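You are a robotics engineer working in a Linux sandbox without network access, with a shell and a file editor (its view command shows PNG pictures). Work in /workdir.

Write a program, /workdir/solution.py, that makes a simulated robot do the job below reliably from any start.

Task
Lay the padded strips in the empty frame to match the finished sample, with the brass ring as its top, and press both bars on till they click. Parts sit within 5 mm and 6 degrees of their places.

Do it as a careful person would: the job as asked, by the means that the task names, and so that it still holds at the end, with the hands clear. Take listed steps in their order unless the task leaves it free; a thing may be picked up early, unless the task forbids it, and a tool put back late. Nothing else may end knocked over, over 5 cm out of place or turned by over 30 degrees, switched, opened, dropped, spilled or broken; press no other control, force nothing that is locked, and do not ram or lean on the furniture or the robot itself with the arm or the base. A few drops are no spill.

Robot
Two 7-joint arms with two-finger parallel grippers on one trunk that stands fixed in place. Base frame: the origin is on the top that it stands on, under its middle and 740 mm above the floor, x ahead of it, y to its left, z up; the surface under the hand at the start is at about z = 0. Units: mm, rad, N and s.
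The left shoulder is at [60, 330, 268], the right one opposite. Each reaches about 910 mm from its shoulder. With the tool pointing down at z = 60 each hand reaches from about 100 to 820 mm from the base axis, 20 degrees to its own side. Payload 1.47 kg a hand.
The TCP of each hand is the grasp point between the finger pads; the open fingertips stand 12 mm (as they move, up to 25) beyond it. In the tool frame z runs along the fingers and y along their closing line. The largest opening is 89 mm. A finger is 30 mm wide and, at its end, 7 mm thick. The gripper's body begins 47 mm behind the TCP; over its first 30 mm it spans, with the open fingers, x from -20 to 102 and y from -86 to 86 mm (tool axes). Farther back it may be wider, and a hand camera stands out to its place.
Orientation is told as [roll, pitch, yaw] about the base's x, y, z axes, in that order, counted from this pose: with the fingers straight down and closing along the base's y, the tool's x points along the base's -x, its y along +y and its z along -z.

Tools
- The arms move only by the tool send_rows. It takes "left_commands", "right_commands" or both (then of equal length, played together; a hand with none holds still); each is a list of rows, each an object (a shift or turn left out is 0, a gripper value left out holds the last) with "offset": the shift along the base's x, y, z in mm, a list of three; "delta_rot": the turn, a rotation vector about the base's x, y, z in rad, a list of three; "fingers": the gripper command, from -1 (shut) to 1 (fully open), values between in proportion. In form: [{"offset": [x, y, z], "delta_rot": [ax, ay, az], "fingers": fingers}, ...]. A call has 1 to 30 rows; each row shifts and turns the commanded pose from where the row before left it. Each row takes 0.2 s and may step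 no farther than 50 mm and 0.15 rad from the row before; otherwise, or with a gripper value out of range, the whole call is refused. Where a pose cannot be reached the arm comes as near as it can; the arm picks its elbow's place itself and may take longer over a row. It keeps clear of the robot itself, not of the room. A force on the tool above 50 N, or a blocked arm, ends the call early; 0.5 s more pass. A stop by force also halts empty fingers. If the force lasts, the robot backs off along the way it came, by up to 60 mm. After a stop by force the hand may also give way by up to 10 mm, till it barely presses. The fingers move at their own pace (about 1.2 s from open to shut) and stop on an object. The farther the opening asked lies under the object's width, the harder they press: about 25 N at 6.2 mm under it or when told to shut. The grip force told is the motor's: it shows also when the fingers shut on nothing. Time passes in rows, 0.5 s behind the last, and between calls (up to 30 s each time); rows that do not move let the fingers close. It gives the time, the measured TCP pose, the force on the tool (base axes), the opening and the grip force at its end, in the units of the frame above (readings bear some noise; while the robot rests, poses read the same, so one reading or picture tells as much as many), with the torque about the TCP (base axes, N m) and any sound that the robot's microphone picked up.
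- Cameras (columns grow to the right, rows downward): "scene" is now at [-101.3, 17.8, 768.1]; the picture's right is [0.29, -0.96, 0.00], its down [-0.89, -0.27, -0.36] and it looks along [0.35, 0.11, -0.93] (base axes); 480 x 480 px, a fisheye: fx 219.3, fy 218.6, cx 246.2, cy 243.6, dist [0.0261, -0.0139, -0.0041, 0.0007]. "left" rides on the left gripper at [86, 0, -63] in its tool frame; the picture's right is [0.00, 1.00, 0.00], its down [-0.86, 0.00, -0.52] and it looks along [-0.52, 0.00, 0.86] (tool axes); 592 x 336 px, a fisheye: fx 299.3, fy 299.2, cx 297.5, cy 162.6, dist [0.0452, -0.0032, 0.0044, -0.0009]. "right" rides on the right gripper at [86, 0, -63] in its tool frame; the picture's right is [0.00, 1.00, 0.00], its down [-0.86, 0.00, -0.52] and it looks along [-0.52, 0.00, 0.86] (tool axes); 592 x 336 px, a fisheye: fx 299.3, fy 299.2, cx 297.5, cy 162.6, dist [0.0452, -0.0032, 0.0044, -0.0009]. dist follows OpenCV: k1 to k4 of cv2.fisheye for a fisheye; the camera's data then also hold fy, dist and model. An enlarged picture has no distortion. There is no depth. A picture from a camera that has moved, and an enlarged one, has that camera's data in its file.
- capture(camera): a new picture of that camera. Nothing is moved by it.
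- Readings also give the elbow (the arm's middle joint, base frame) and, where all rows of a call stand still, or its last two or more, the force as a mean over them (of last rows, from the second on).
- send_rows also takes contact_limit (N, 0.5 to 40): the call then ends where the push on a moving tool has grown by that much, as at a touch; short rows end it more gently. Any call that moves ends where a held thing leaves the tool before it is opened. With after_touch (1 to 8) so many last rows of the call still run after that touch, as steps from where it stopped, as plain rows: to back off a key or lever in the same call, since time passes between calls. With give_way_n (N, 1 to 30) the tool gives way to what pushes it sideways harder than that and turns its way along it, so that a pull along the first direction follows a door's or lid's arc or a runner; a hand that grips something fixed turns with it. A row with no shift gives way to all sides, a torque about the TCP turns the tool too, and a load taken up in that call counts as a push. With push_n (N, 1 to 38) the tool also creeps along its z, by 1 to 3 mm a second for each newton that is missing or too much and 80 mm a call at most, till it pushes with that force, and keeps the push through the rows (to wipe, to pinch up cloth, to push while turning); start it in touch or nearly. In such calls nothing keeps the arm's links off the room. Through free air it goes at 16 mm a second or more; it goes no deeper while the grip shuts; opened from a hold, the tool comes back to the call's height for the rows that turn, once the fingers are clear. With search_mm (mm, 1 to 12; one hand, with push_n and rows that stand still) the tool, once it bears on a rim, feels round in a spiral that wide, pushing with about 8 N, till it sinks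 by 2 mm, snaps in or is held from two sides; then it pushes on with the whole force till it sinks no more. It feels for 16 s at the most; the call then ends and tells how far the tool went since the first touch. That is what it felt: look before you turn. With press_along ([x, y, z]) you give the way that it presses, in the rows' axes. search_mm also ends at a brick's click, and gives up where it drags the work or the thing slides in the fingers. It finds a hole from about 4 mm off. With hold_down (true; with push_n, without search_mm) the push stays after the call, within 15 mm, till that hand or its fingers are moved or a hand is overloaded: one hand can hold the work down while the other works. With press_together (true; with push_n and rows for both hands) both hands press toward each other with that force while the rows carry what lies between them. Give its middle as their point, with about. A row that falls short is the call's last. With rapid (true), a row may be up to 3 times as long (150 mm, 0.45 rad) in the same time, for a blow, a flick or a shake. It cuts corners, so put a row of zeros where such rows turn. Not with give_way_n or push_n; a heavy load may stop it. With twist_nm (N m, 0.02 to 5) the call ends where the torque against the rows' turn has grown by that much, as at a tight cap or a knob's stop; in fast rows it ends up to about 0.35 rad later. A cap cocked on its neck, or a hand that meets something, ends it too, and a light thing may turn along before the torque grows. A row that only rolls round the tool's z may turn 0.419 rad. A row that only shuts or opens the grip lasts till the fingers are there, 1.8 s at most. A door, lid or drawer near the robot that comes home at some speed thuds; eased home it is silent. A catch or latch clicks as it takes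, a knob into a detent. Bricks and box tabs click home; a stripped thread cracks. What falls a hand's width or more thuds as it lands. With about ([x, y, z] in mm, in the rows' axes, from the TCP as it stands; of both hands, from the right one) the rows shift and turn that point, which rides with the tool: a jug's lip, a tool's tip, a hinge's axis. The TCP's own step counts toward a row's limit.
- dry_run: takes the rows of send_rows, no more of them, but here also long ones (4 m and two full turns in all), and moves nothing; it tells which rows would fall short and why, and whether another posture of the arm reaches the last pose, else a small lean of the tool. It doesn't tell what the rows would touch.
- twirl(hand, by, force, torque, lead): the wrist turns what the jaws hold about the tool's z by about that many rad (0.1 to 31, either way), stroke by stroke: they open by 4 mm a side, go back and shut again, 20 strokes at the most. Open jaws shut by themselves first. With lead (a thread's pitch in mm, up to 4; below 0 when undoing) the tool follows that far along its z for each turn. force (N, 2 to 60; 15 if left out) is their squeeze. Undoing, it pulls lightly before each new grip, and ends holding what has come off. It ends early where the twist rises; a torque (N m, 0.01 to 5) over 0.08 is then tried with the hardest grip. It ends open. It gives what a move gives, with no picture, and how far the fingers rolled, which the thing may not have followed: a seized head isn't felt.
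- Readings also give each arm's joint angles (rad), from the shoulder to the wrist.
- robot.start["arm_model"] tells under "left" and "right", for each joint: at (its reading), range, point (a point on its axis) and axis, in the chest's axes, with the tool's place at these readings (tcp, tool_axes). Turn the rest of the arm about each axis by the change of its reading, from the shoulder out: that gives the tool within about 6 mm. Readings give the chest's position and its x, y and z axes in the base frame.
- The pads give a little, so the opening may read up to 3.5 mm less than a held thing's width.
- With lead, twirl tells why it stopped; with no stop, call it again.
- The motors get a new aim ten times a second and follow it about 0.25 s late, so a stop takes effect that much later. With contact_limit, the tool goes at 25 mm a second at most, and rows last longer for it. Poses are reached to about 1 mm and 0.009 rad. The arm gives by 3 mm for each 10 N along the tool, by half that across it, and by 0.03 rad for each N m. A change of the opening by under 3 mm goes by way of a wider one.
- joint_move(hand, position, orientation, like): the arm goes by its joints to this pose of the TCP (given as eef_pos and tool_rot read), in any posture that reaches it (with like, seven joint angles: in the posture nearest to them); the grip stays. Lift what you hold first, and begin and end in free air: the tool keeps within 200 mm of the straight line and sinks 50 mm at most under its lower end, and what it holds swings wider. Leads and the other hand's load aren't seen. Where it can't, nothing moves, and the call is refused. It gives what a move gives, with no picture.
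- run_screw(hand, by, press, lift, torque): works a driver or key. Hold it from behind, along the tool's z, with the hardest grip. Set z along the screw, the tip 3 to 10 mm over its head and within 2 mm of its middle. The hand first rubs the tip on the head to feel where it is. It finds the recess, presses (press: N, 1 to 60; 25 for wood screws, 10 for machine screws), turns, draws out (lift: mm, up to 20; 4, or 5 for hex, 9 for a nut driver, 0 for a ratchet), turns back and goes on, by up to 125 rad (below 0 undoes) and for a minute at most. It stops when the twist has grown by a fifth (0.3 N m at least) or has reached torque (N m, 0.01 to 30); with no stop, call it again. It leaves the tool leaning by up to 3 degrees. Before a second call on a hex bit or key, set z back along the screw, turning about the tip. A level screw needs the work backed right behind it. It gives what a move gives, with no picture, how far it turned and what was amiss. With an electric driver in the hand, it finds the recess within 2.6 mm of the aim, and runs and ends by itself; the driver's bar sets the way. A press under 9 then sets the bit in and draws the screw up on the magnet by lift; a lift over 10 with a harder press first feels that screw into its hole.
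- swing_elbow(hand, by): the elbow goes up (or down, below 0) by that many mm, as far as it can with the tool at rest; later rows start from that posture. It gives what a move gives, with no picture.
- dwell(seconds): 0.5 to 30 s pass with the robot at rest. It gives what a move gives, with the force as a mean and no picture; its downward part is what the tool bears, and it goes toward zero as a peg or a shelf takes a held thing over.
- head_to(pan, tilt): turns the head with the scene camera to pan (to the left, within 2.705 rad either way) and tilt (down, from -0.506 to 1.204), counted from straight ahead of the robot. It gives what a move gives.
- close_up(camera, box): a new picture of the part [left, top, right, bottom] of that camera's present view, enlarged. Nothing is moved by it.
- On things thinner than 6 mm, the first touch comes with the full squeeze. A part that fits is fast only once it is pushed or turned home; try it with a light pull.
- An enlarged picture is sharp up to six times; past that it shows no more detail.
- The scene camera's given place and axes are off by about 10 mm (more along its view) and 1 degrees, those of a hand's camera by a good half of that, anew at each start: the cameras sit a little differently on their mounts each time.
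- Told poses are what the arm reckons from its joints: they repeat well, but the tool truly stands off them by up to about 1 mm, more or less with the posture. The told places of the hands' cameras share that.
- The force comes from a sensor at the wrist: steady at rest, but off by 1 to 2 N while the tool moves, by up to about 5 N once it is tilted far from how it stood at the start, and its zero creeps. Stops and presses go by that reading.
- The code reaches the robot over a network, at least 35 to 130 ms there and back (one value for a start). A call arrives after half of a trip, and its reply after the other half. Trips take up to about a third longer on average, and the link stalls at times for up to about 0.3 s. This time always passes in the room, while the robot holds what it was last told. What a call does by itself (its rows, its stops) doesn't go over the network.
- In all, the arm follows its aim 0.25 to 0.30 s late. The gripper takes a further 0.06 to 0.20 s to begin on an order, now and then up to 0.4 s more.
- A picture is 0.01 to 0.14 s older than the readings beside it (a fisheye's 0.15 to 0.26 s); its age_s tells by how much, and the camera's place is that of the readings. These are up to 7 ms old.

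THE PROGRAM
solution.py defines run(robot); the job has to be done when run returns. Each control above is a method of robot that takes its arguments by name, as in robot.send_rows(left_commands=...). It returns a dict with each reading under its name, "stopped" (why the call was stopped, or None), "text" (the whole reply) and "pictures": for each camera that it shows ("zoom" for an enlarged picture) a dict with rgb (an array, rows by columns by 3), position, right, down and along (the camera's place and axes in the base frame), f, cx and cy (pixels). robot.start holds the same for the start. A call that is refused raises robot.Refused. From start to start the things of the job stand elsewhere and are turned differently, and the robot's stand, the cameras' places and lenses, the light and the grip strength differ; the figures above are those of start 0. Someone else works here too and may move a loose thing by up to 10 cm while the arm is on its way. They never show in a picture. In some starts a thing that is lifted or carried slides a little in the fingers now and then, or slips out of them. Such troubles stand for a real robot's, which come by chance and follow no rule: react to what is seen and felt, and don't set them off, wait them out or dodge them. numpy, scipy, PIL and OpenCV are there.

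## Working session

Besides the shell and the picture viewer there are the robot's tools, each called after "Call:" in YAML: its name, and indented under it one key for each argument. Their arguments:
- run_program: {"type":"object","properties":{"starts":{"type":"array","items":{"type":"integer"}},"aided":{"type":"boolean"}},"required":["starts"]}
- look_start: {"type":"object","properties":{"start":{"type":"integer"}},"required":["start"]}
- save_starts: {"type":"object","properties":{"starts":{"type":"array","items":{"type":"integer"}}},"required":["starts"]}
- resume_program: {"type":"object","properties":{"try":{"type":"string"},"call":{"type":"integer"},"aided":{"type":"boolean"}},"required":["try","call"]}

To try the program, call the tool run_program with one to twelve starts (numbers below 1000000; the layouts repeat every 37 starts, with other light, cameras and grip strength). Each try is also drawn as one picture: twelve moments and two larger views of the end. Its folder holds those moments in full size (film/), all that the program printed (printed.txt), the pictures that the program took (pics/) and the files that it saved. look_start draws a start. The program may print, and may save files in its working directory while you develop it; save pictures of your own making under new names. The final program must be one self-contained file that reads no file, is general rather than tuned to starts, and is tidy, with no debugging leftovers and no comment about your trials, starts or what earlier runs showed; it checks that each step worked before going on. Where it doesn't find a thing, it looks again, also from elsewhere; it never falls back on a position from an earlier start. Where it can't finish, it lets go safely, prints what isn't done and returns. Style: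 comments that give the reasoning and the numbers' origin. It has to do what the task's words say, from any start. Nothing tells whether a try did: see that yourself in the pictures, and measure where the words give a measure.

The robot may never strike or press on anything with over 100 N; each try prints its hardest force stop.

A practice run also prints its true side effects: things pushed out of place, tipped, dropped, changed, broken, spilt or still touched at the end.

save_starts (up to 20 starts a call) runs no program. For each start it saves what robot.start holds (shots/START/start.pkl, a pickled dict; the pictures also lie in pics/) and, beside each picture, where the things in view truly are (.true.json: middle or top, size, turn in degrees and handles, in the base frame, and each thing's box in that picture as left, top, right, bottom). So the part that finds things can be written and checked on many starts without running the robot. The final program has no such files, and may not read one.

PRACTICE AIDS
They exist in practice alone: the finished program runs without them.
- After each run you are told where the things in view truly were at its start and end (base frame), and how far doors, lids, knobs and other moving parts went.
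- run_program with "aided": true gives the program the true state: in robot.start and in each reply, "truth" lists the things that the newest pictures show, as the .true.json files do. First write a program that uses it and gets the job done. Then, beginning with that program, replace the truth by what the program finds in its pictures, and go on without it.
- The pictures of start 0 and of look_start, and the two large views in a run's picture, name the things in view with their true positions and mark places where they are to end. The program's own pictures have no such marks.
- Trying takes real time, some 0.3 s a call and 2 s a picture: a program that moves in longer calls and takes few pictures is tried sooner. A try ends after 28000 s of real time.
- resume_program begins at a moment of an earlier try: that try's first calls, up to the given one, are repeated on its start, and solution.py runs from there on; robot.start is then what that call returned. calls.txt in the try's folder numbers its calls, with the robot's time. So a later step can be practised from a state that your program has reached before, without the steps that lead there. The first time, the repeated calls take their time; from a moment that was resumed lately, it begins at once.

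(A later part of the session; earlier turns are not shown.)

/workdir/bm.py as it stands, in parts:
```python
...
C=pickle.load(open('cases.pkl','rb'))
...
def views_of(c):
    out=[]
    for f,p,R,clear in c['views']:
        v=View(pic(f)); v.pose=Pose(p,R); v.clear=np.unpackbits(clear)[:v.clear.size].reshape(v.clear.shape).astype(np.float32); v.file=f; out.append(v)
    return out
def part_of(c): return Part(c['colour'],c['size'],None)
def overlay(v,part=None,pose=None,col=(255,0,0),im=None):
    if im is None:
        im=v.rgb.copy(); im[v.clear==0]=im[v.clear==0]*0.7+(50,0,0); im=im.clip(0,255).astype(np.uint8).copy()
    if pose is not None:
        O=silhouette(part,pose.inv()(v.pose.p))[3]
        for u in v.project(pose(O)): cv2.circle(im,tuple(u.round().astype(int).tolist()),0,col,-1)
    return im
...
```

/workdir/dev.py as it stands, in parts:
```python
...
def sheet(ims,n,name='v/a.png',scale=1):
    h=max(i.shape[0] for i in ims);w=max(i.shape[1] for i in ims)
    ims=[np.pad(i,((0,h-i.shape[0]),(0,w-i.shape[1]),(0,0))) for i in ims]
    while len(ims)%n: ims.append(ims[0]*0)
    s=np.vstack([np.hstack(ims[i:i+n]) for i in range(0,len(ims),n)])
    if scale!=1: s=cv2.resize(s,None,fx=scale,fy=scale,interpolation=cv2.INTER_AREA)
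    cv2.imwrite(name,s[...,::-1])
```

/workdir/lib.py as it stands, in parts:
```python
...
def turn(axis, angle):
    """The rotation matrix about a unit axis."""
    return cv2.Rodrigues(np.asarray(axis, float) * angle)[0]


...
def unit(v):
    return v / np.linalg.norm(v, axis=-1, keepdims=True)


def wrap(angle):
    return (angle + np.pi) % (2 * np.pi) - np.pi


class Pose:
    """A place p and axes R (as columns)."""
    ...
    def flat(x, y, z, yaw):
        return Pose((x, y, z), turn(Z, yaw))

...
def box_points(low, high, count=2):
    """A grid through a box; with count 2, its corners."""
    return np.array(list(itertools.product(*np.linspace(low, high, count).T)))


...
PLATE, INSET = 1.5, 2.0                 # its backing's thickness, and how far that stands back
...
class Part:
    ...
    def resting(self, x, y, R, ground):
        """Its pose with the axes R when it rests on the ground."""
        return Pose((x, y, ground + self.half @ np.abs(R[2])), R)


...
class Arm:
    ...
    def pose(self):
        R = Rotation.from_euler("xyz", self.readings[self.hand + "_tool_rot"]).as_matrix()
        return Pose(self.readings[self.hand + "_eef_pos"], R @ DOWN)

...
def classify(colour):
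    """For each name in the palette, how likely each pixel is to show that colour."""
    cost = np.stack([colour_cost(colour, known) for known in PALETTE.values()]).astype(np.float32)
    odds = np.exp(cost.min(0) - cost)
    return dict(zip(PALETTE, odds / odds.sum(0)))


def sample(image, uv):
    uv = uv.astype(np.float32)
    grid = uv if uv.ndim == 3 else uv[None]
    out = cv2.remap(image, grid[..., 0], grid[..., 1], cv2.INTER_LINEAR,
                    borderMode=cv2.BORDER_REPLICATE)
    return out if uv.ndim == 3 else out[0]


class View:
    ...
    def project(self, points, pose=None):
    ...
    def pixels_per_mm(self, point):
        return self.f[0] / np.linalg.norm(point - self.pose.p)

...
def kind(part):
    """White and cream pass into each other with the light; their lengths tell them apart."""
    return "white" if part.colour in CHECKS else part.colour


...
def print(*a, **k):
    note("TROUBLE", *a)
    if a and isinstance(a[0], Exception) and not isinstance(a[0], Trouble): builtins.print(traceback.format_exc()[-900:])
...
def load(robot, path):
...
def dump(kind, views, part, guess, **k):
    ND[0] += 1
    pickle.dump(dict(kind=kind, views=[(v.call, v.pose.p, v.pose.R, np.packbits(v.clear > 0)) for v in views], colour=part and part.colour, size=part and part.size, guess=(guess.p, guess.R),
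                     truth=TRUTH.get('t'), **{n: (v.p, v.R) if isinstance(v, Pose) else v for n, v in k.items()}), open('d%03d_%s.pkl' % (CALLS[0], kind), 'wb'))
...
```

```bash
cd /workdir && cat > n1.py <<'E'
from bm import *
def skin(part,count=900):
    """points, normals, areas"""
    r=1.5 if part.is_bar else 3.0
    low,high=-part.half+(0 if part.is_bar else PLATE)*Z,part.half
    # quasi-random
    k=np.arange(count)[:,None]+0.5
    pts,area=[],[]
    size=high-low
    A=np.array([size[1]*size[2]*4,size[0]*size[2],size[0]*size[1]]); 
    for axis,side in itertools.product(range(3),(0,1)):
        n=int(count*A[axis]/A.sum()/2)
        u=np.stack([(np.arange(n)+0.5)/n,(np.arange(n)*0.6180339887+0.3)%1],1)
        p=np.insert(u,axis,side,1)
        w=np.full(n,np.prod(size)/size[axis]/n)
        if axis:
            # crowd toward the ends
            t=2*p[:,0]-1; a=0.6*(size[0]>60)
            p[:,0]=(t+a*np.sin(np.pi*t)/np.pi+1)/2; w=w*(1+a*np.cos(np.pi*t))
        pts.append(low+p*size); area.append(w)
    p=np.vstack(pts); area=np.concatenate(area)
    core=np.clip(p,low+r,high-r); d=np.linalg.norm(p-core,axis=1)
    N=(p-core)/d[:,None]
    return (core+r*N).astype(np.float32),N.astype(np.float32),(area*(r/d)**2).astype(np.float32)

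def likeness(view,part,pose,colour):
    def hull(margin):
        mask=np.zeros(view.clear.shape,np.uint8)
        pts=pose(box_points(-part.half-margin,part.half+margin,5))
        pts=pts[unit(pts-view.pose.p)@view.pose.R[:,2]>0.15]
        if len(pts)>2: cv2.fillConvexPoly(mask,cv2.convexHull(view.project(pts).astype(np.int32)),1)
        return mask>0
    near=hull(np.array([45,30,0])); inner=hull(np.array([4,4,0]))[near]; ring=hull(np.array([25,20,0]))[near]&~inner
    col=view.colour[near]; clear=view.clear[near]>0
    like=classify(col); gate=like[colour]+(like['cream'] if colour=='white' else 0)
    bins=np.clip((col+(1.2,1.2,2.4))/(0.04,0.04,0.12),0,(63,63,31))
    bins=np.ravel_multi_index(bins.astype(int).T,(64,64,32))
    def share(w):
        count=np.bincount(bins,w*clear,minlength=64*64*32).astype(np.float32)
        return gaussian_filter(count.reshape(64,64,32)/np.float32(count.sum()+20),0.8,truncate=3).ravel()[bins]
    own=share(gate*inner); other=share(ring+inner*(1-gate))
    out=np.full(near.shape,-1,np.float32)
    out[near]=2*own/(own+other+2e-5)-1
    return out

if __name__=='__main__':
    ims=[]
    for i in map(int,sys.argv[1:]):
        c=C[i]; V=views_of(c); part=part_of(c); g=Pose(*c['guess'])
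        for v in V[:2]:
            L=likeness(v,part,g,kind(part))
            ims+=[overlay(v,part,g),np.dstack([(L+1)*127]*3).astype(np.uint8)]
    sheet(ims,4,scale=0.8)
E
python n1.py 356 462 559 497 364 190
```

```text
(no output)
```

View /workdir/v/a.png

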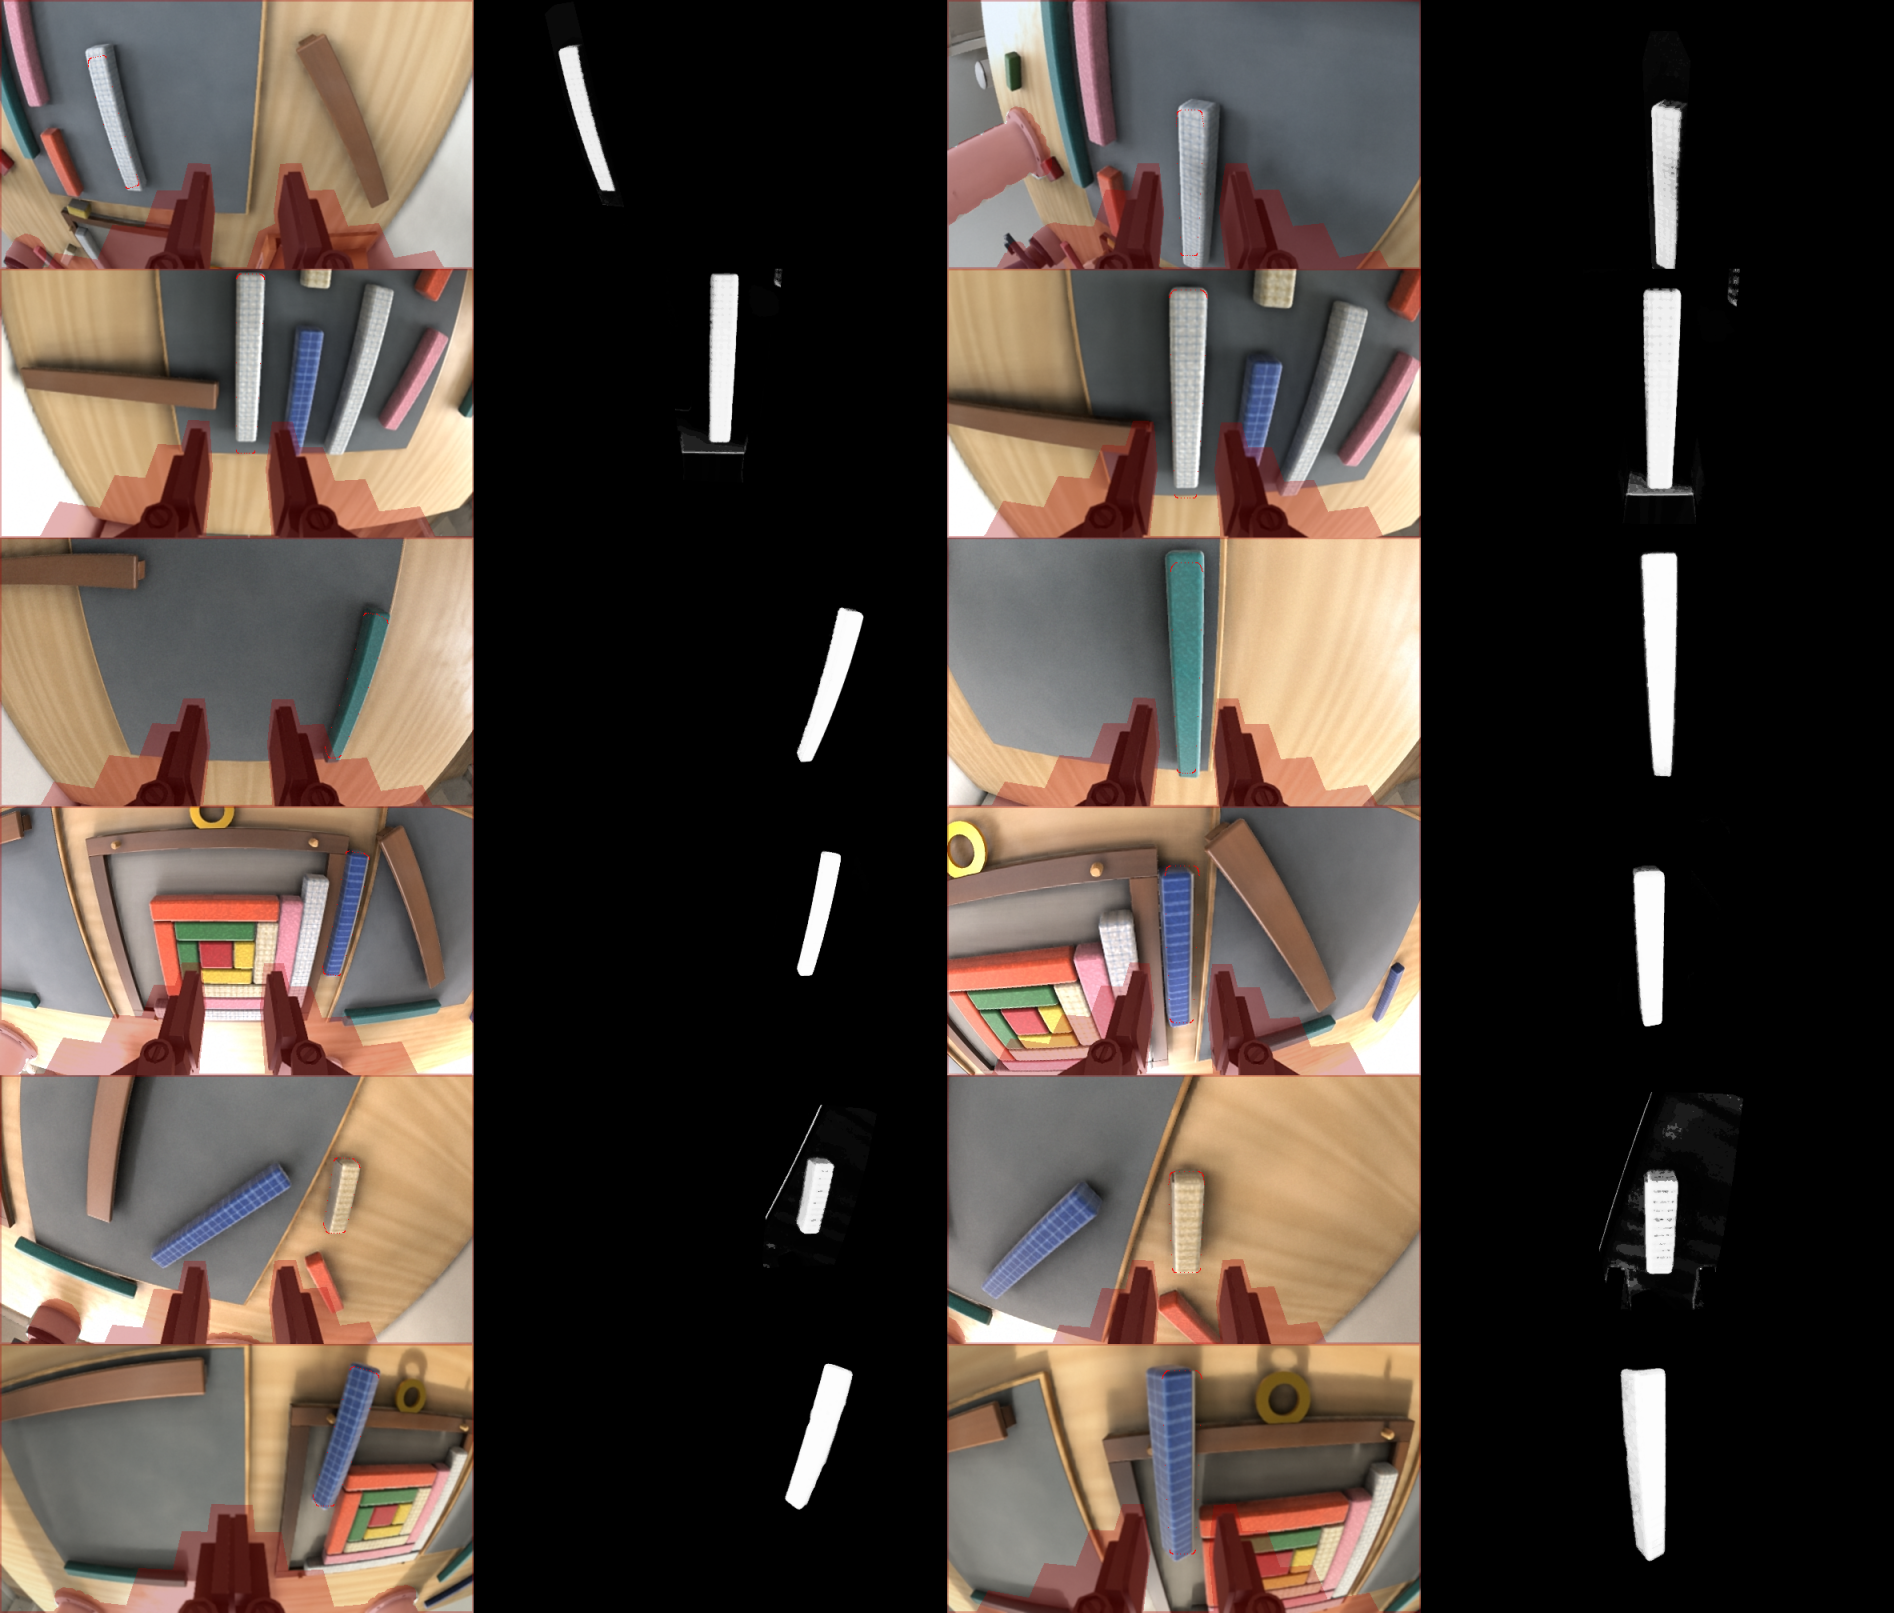

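```bash
cd /workdir && cat > n2.py <<'E'
from n1 import *
import time
class Evidence:
    def __init__(self,views,part,guess,colour=None):
        self.part,self.views=part,views
        self.points,self.normals,self.areas=skin(part)
        self.maps=[]
        for v in views:
            L=likeness(v,part,guess,colour or kind(part))
            L=cv2.GaussianBlur(L,(0,0),0.5*v.pixels_per_mm(guess.p))
            self.maps.append(np.dstack([L,v.clear]))
        self.level=guess.p[2]
        self.rng=np.random.default_rng(0)
    def weigh(self,p,R,length):
        """for many poses: agreeing area, area of top seen, its value"""
        k=(length/self.part.size[0]).astype(np.float32)
        p=p.astype(np.float32);R=R.astype(np.float32)
        scale=np.ones((len(k),1,3),np.float32); scale[:,0,0]=k
        out=0
        for v,m in zip(self.views,self.maps):
            eye0=(v.pose.p-p[0])@R[0]
            keep=(unit(eye0-self.points)*self.normals).sum(1)>-0.25
            P,N,A=self.points[keep],self.normals[keep],self.areas[keep]
            W=(P*scale)@R.transpose(0,2,1)+p[:,None]; WN=N@R.transpose(0,2,1)
            ray=v.pose.p.astype(np.float32)-W
            w=np.maximum((ray*WN).sum(-1),0)/np.linalg.norm(ray,axis=-1)*((v.pose.p[2]-self.level)/ray[...,2])**2*A*np.where(np.abs(N[:,0])>0.7,1,k[:,None])
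            s=sample(m,v.project(W)); w=w*s[...,1]
            strict=np.clip((WN[...,2]-0.3)/0.55,0.1,1)
            val=np.where(s[...,0]>0,s[...,0],s[...,0]*strict)
            out=out+np.stack([(w*val).sum(1),(w*strict).sum(1),(w*strict*s[...,0]).sum(1)])
        return out
    def climb(self,pose,length,spread,prior=None,n=48,rounds=9):
        """spread: along, across, up, roll, pitch, yaw, length in level axes"""
        along=pose.R[:,0] if abs(pose.R[2,0])<0.7 else pose.R[:,1]
        B=turn(Z,np.arctan2(along[1],along[0]))
        spread=np.array(spread,float); mean=np.zeros(7); cov=np.eye(7)*0.5
        def poses(x):
            x=x*spread
            return pose.p+x[:,:3]@B.T, Rotation.from_rotvec(x[:,3:6]@B.T).as_matrix()@pose.R, np.maximum(length+x[:,6],10)
        w=np.log(n/4+0.5)-np.log(np.arange(1,n//4+1)); w/=w.sum()
        unit_=self.weigh(*poses(mean[None]))[1,0]+1
        for _ in range(rounds):
            z=self.rng.standard_normal((n//2,7)); x=mean+np.vstack([0*z[:1],z,-z])@np.linalg.cholesky(cov).T
            val=self.weigh(*poses(x))[0]/unit_-(x**2)@(np.full(7,0.003) if prior is None else prior)
            top=x[np.argsort(-val)[:len(w)]]
            d=top-mean; mean=w@top
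            cov=0.25*cov+0.75*(d.T*w)@d+1e-9*np.eye(7)
        p,R,L=poses(mean[None]); a,t,q=self.weigh(p,R,L)[:,0]
        return a,Pose(p[0],R[0]),L[0],q/(t+1)
def truth_err(c,pose):
    T=c['T']; d=pose.p-T['centre']; yaw=np.radians(T['yaw'])
    d=d@turn(Z,yaw)
    return d, np.degrees(wrap(2*(np.arctan2(pose.R[1,0],pose.R[0,0])-yaw))/2), np.degrees(np.arccos(np.clip(pose.R[2,2],-1,1)))
def run(i):
    c=C[i]; V=views_of(c); part=part_of(c); g=Pose(*c['guess']); t0=time.time()
    along=g.R[:,0] if abs(g.R[2,0])<0.7 else g.R[:,1]; yaw=np.arctan2(along[1],along[0])
    g=Pose.flat(*g.p[:2],13,yaw)
    E=Evidence(V[:2],part,g); res=[]
    h=max(part.half[0],25)
    for way in (np.eye(3),turn(X,np.pi/2),turn(X,-np.pi/2)):
        for ground in (0,8):
            res.append(E.climb(part.resting(*g.p[:2],turn(Z,yaw)@way,ground),part.size[0],(8,5,0,0,0,6/h,12)))
    b=max(res,key=lambda r:r[0])
    res.append(E.climb(b[1],b[2],(4,3,4,0.15,5/h,2/h,6)))
    return i,[(r[0],r[1].p,r[1].R,r[2],r[3]) for r in res],time.time()-t0
if __name__=='__main__':
    from multiprocessing import Pool
    cv2.setNumThreads(1)
    idx=list(map(int,sys.argv[1:])) or range(len(C))
    with Pool(2) as p: R=p.map(run,idx)
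    if not sys.argv[1:]: pickle.dump(R,open('n2.pkl','wb'))
    else:
        for i,res,t in R:
            c=C[i]; print(i,c['colour'],c['size'][0],c['T'] and (c['T']['centre'],c['T']['tilt']),'%.2fs'%t)
            m=max(r[0] for r in res)
            for r in res: print('   %.3f q%.2f L%.1f'%(r[0]/m,r[4],r[3]),c['T'] and ' '.join(map(fmt,truth_err(c,Pose(r[1],r[2])))))
E
OMP_NUM_THREADS=1 python n2.py 356 462 559 497 364 538 368 370
```

```text
356 white 152.0 ([382.0, 415.0, 17.0], 0) 0.39s
   0.968 q0.80 L162.7 [-9.3 6.7 -8] -0.82 0.00
   0.977 q0.80 L153.2 [-2.9 1.3 0] -0.81 0.00
   0.972 q0.81 L161.2 [-8.1 7.7 -7] -0.66 90.00
   0.980 q0.82 L153.1 [-2.8 2 1] -0.65 90.00
   0.979 q0.82 L160.4 [-8.1 6.2 -7] -0.72 90.00
   0.991 q0.83 L152.5 [-1.4 0.6 1] -0.85 90.00
   1.000 q0.84 L151.3 [-0.7 1 0.8] -0.41 83.91
462 white 172.0 None 0.47s
   0.979 q0.87 L162.9 None
   0.998 q0.86 L154.3 None
   0.853 q0.90 L161.0 None
   0.898 q0.90 L153.0 None
   0.859 q0.89 L161.7 None
   0.904 q0.90 L152.8 None
   1.000 q0.86 L153.7 None
559 teal 172.0 None 0.40s
   0.891 q0.94 L196.4 None
   0.996 q0.91 L187.6 None
   0.851 q0.96 L197.6 None
   0.955 q0.95 L186.3 None
   0.855 q0.96 L194.4 None
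   0.959 q0.95 L184.2 None
   1.000 q0.93 L188.7 None
497 blue 132.0 ([385.0, -294.0, 10.0], 90) 0.40s
   0.957 q0.86 L132.2 [2.1 -0.4 -1] 0.06 0.00
   0.921 q0.77 L124.7 [-2.5 -3.4 7] -0.21 0.00
   0.980 q0.93 L131.1 [1.4 0.6 -0] -0.11 90.00
   0.965 q0.87 L124.5 [-3.6 -2.5 8] -0.28 90.00
   0.988 q0.92 L131.0 [1.2 -0.7 -0] -0.20 90.00
   0.975 q0.87 L124.7 [-3.8 -3.8 8] -0.18 90.00
   1.000 q0.93 L129.8 [-0.3 -1.5 2.4] 0.16 88.06
364 cream 72.0 ([404.0, -334.0, 10.0], 90) 0.38s
   0.986 q0.83 L73.4 [1.3 0.3 -1] 0.10 0.00
   0.950 q0.73 L67.6 [-3.4 -2 7] -0.23 0.00
   0.955 q0.87 L70.3 [1.4 -0.2 0] -1.36 90.00
   0.947 q0.81 L67.8 [-4.6 -2.8 8] -0.68 90.00
   0.960 q0.87 L72.1 [0.4 1.1 0] -1.10 90.00
   0.946 q0.80 L67.3 [-4 -1.2 8] -0.30 90.00
   1.000 q0.83 L71.7 [0.3 0.1 0.9] -0.29 5.75
538 white 152.0 ([522.0, 568.0, 14.0], 17) 0.41s
   0.896 q0.81 L163.7 [4.9 -1.1 -5] -1.10 0.00
   0.987 q0.81 L154.5 [-0.3 1.1 3] -1.22 0.00
   0.862 q0.83 L160.9 [3.6 -3 -4] -1.13 90.00
   0.942 q0.82 L153.3 [-1.3 0 4] -1.50 90.00
   0.871 q0.83 L161.3 [3.5 -1.5 -4] -1.12 90.00
   0.948 q0.82 L153.6 [-1 1.6 4] -1.55 90.00
   1.000 q0.81 L152.4 [-1.3 1.2 2.9] -0.91 5.09
368 yellow 32.0 ([281.0, 267.0, 10.0], 90) 0.39s
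   0.951 q0.82 L33.9 [-0.3 -1.2 -1] 0.11 0.00
   0.859 q0.65 L31.1 [5.4 -2.9 7] -0.33 0.00
   0.991 q0.95 L32.0 [0.2 -1.9 0] 0.19 90.00
   0.897 q0.74 L29.2 [5.8 -3.1 8] 3.29 90.00
   0.995 q0.94 L32.4 [0.3 -0.5 0] -0.41 90.00
   0.900 q0.73 L29.6 [5.8 -1.6 8] 3.19 90.00
   1.000 q0.94 L31.9 [0.6 -0.3 0.8] -0.65 92.86
370 red 32.0 ([153.0, 329.0, 9.0], 0) 0.38s
   0.968 q0.71 L28.6 [0.1 -1.3 0] 1.95 0.00
   0.629 q0.26 L25.7 [8.3 2.2 8] 8.22 0.00
   0.643 q-0.02 L27.0 [8.5 2.4 7] -25.89 90.00
   0.414 q-0.29 L22.9 [14.9 5.1 15] -12.79 90.00
   0.640 q-0.03 L27.3 [9 3.8 7] -28.17 90.00
   0.411 q-0.23 L22.7 [16.3 7.6 15] -11.76 90.00
   1.000 q0.86 L32.5 [-2.5 -1.3 -3.1] 1.90 10.37
```

```bash
cd /workdir && time OMP_NUM_THREADS=1 python n2.py && cat > n3.py <<'E'
from n2 import *
R=pickle.load(open('n2.pkl','rb'))
rows=[]
for i,res,t in R:
    c=C[i]; T=c['T']
    if not T: continue
    flat=res[:6]; k=max(range(6),key=lambda k:flat[k][0]); b=flat[k]; f=res[6]
    d,dy,tilt=truth_err(c,Pose(b[1],b[2])); df,dyf,tf=truth_err(c,Pose(f[1],f[2]))
    other=max(flat[j][0] for j in range(6) if j%2!=k%2)
    rows.append((i,T['tilt'],tilt,*d,dy,b[3]-c['size'][0],b[4],1-other/b[0],f[0]/b[0]-1,*df,tf,f[3]-c['size'][0]))
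A=np.array(rows); np.set_printoptions(precision=2,suppress=True,linewidth=220)
names='i Ttilt tilt dx dy dz dyaw dL q gmargin freegain fdx fdy fdz ftilt fdL'.split()
for sel,name in ((A[:,1]==0,'flat'),(A[:,1]==90,'side')):
    print(name,sel.sum(),'wrong class',(np.abs(A[sel,2]-A[sel,1])>45).sum(),'wrong ground',(np.abs(A[sel,5])>4).sum())
    for k in range(3,len(names)): print('  ',names[k],np.percentile(A[sel,k],[0,1,5,50,95,99,100]))
print(names)
for r in A:
    if r[1] not in (0,90) or abs(r[5])>4 or abs(r[7])>7 or abs(r[4])>3 or r[8]<0.6: print(C[int(r[0])]['colour'],int(C[int(r[0])]['size'][0]),r.round(2))
E
python n3.py
```

```text
flat 368 wrong class 14 wrong ground 4
   dx [-12.66  -2.88  -2.22   0.06   2.07   3.07   6.51]
   dy [-3.74 -2.18 -1.46 -0.11  1.23  1.59  1.85]
   dz [-5.   -0.   -0.    0.    0.    1.33  9.  ]
   dyaw [-89.9  -89.67  -1.16   0.05   1.27  89.43  89.91]
   dL [-6.09 -4.32 -2.43  0.44  3.07  4.63 26.7 ]
   q [0.63 0.73 0.79 0.93 0.97 0.98 0.98]
   gmargin [0.   0.01 0.02 0.1  0.22 0.26 0.36]
   freegain [-0.    0.    0.    0.01  0.03  0.04  0.04]
   fdx [-14.17  -2.47  -1.7   -0.04   1.9    3.07   6.2 ]
   fdy [-2.73 -1.98 -1.31 -0.08  1.08  1.52  1.8 ]
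   fdz [-3.71 -1.74 -0.75  1.44  2.77  3.81  7.33]
   ftilt [ 0.04  0.12  0.32  1.53  5.74 93.4  95.35]
   fdL [-5.94 -4.77 -2.92 -0.39  1.66  3.74 29.81]
side 24 wrong class 9 wrong ground 0
   dx [-2.95 -2.93 -2.72  0.2   3.06  4.02  4.29]
   dy [-2.3  -2.17 -1.69 -0.57  0.98  1.05  1.06]
   dz [-1. -1. -1. -0.  0.  0.  0.]
   dyaw [-0.96 -0.84 -0.41  0.17  1.01  1.15  1.18]
   dL [-1.54 -1.45 -1.12  0.46  2.08  2.96  3.2 ]
   q [0.74 0.76 0.83 0.92 0.97 0.97 0.97]
   gmargin [0.01 0.01 0.01 0.07 0.14 0.15 0.15]
   freegain [0.   0.   0.   0.01 0.03 0.03 0.03]
   fdx [-2.38 -2.35 -2.18  0.22  3.05  3.52  3.64]
   fdy [-2.19 -2.04 -1.55 -0.37  0.91  1.28  1.37]
   fdz [-0.52 -0.47 -0.31  1.47  2.39  2.51  2.54]
   ftilt [ 1.03  1.15  1.56 90.32 96.08 97.29 97.61]
   fdL [-3.17 -2.96 -2.25 -0.62  1.82  2.4   2.56]
['i', 'Ttilt', 'tilt', 'dx', 'dy', 'dz', 'dyaw', 'dL', 'q', 'gmargin', 'freegain', 'fdx', 'fdy', 'fdz', 'ftilt', 'fdL']
white 152 [ 2.    5.    0.   -4.83  0.43  2.    0.29  5.53  0.79  0.09  0.02 -3.2   0.3   1.75  2.73  2.89]
white 152 [47.    5.    0.   -3.77  0.6   2.    0.02  5.8   0.81  0.09  0.02 -2.83  0.49  1.38  3.35  2.8 ]
pink 112 [52.    8.    0.   -2.77 -0.75  3.    1.59 -3.97  0.92  0.08  0.02 -1.19 -0.86  2.5   4.71 -0.61]
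green 52 [71.    7.   90.   -1.49 -0.28  6.   -1.86 -2.38  0.96  0.01  0.   -1.67 -0.52  6.66 89.38 -2.68]
green 52 [72.    7.    0.    0.73 -0.08 -3.    0.23 -1.89  0.94  0.02  0.    0.64  0.05 -2.81  2.79 -1.7 ]
green 52 [73.    7.    0.    0.21 -0.48 -3.   -0.6  -1.39  0.93  0.06  0.03 -0.35 -0.12 -0.33  5.29 -1.84]
pink 132 [87.   11.    0.   -2.89 -0.03  3.    0.4  -4.73  0.92  0.05  0.03 -1.02 -0.36  1.05  2.84 -1.57]
cream 92 [89.    0.   90.    4.12 -1.63  9.    0.26 -5.72  0.78  0.    0.01  3.14 -0.43  7.33 92.79 -5.94]
teal 192 [105.     2.     0.     0.17  -0.04  -2.     1.06  -1.84   0.83   0.08   0.02   0.72  -0.75   0.57   2.32  -2.43]
white 152 [110.     5.     0.    -3.88   0.36   2.    -0.49   5.59   0.81   0.11   0.02  -2.28   0.11   2.02   3.04   2.42]
cream 72 [116.     0.     0.    -2.52  -0.49   8.     0.02  -1.69   0.65   0.04   0.04  -1.88   0.11   4.95   2.78  -1.6 ]
green 52 [141.     7.    90.    -1.37  -0.22   6.    -2.3   -2.45   0.96   0.01   0.    -1.53  -0.33   6.15  87.98  -2.6 ]
green 52 [142.     7.     0.     0.8    0.02  -3.     0.33  -1.79   0.95   0.01   0.     0.44   0.14  -2.15   1.52  -2.19]
green 52 [143.     7.     0.     1.32  -0.61  -3.    -0.36  -1.72   0.93   0.07   0.03   0.44  -0.18  -0.53   5.17  -1.89]
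teal 172 [151.     3.     0.     1.81  -0.03   4.    -0.22  -4.     0.82   0.     0.05   1.39  -0.84  -0.05   2.3   -3.13]
white 172 [158.     0.    90.   -12.66  -3.74   1.     1.14  26.7    0.72   0.04   0.02 -14.17  -2.48   3.76  93.66  29.81]
cream 72 [178.     8.     0.     1.89  -0.47   3.     2.53   0.21   0.79   0.08   0.04   0.16  -0.31   1.73   8.49  -0.16]
blue 132 [189.    19.     0.    -0.92  -0.88   2.     0.76  -6.88   0.84   0.02   0.04   1.26  -1.3   -1.29   2.77  -2.53]
blue 132 [190.    53.     0.     2.1    0.34  -7.    -0.56  -0.84   0.92   0.13   0.08   1.02  -0.6   -1.46   5.71  -1.6 ]
blue 132 [191.    57.     0.     1.39   0.51  -7.    -0.5   -1.55   0.95   0.14   0.08   0.46  -0.29  -1.34   5.63  -2.32]
blue 132 [192.    55.     0.     2.02   0.75  -7.    -0.44  -2.14   0.88   0.14   0.07   2.02  -0.14  -1.88   5.13  -2.14]
blue 132 [193.    57.     0.     1.77   0.76  -7.    -0.29  -1.74   0.95   0.14   0.09   0.66  -0.12  -1.28   4.94  -2.36]
blue 132 [194.    56.     0.     2.45   0.78  -7.    -0.38  -1.6    0.94   0.14   0.08   2.05  -0.06  -1.72   5.43  -1.84]
teal 172 [200.     5.     0.    -7.07  -0.37   0.    -1.03 -16.69   0.84   0.06   0.04  -6.65  -0.73   0.57   6.7  -16.4 ]
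teal 172 [232.     4.     0.     1.57   0.77  -5.     0.48  -2.16   0.91   0.01   0.     1.7    0.71  -4.34   0.94  -1.21]
white 172 [257.     0.     0.     6.51  -1.51  -5.    -0.34  11.13   0.9    0.03   0.     6.2   -1.28  -3.71   1.08  10.69]
pink 132 [260.    11.     0.    -3.21  -0.14   3.     0.3   -4.94   0.92   0.04   0.03  -1.03  -0.44   0.92   3.71  -1.68]
white 152 [330.     5.     0.    -3.19   0.35   2.    -0.49   6.31   0.81   0.14   0.04  -0.84   0.04   3.02   3.05   1.73]
yellow 52 [398.    88.    90.     2.43   0.94   4.    -2.25  -2.33   0.85   0.07   0.01   1.99   0.67   2.69  92.76  -0.54]
yellow 52 [399.    88.    90.     2.3   -0.16   4.    -2.03  -3.08   0.87   0.09   0.02   1.62  -0.5    2.78  90.53  -1.25]
yellow 52 [400.    88.    90.     2.88   0.11   4.    -2.46  -2.9    0.86   0.07   0.02   2.22  -0.35   2.72  90.65  -1.49]
yellow 52 [401.    87.    90.     2.83  -1.08   4.    -3.42  -2.99   0.88   0.07   0.01   2.54  -1.33   3.4   89.5   -1.42]
yellow 52 [402.    87.    90.     2.49  -0.14   4.    -2.06  -2.77   0.89   0.08   0.01   2.18  -0.36   3.51  91.64  -1.14]
yellow 52 [403.    87.    90.     2.84   1.14   4.    -2.5   -2.22   0.86   0.07   0.02   2.5    1.08   3.41  90.78  -0.57]
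yellow 52 [404.    88.    90.     2.39   0.1    4.    -2.37  -3.09   0.86   0.09   0.02   2.04  -0.14   2.92  90.34  -1.26]
yellow 52 [405.    88.    90.     2.01  -0.36   4.    -2.38  -2.93   0.85   0.06   0.02   1.4   -0.93   2.15  89.56  -0.38]
yellow 52 [406.    87.    90.     2.89  -0.68   4.    -2.7   -2.44   0.86   0.05   0.02   2.12  -1.21   2.29  91.48  -0.5 ]
yellow 52 [407.    88.    90.     1.86  -0.43   4.    -2.05  -2.91   0.85   0.06   0.02   1.28  -1.04   2.19  89.87  -1.2 ]
yellow 52 [408.    88.    90.     2.45   0.1    4.    -3.04  -2.8    0.86   0.07   0.02   1.87  -0.31   2.48  89.94  -0.91]
yellow 52 [409.    87.    90.     2.86   0.83   4.    -2.34  -2.21   0.84   0.05   0.02   1.92   0.46   2.02  93.2   -0.35]
yellow 52 [410.    87.    90.     2.54  -0.42   4.    -1.81  -2.97   0.86   0.07   0.02   1.98  -0.81   2.56  90.13  -0.62]
yellow 52 [420.    14.     0.    -0.27   0.83   2.     1.79  -0.19   0.91   0.06   0.03  -0.3    0.93   0.68   9.52  -0.82]
teal 192 [456.     5.     0.    -4.48   0.1    2.    -0.45 -12.01   0.87   0.07   0.02  -3.56   0.19   0.79   2.75 -10.78]
cream 92 [485.     0.     0.     0.82  -0.98   8.     0.34  -2.45   0.76   0.01   0.01  -0.02  -0.46   6.05   3.01  -0.63]
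blue 132 [ 501.    180.      0.      3.47    8.86   -0.      1.17  -91.5    -0.47   -0.53   -0.87    4.01    5.84   -6.42   16.13 -121.96]
blue 132 [ 502.    180.     90.      9.83    9.28    1.     -1.76  -76.5    -0.41   -0.62   -0.72   10.05    7.28   -7.81   72.8  -105.94]
cream 92 [515.     9.    90.     2.66   0.7    3.    -2.83  -1.31   0.73   0.02   0.     2.48   0.09   3.87  93.66  -1.26]
cream 92 [516.     9.     0.    16.74   1.26   2.     1.95  18.82   0.7    0.12   0.01  16.47   1.39   3.09   4.58  17.66]
cream 92 [517.     8.     0.    22.47   0.83   2.     1.55  39.23   0.55   0.15   0.03  20.88   1.46   4.39   6.43  38.98]
red 32 [522.    15.     0.    -0.19  -1.86  -4.     3.09  -0.01   0.9    0.04   0.03  -0.12   0.15   0.2   13.59  -1.75]
teal 172 [531.     5.     0.    -3.09  -1.63   3.    -1.93  -8.99   0.88   0.05   0.03  -0.2   -1.52   1.75   2.97  -4.61]
white 172 [536.     5.     0.     3.61  -0.22   0.    -2.13   7.7    0.83   0.11   0.05   0.54   0.35   1.71   4.33   3.08]
white 152 [538.    17.     0.    -0.32   1.11   3.    -1.22   2.49   0.81   0.09   0.01  -1.26   1.24   2.92   5.09   0.43]
real	1m58.680s
user	3m52.963s
sys	0m1.340s
```

```bash
cd /workdir && python n1.py 158 200 257 516 89 116
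```

```text
(no output)
```

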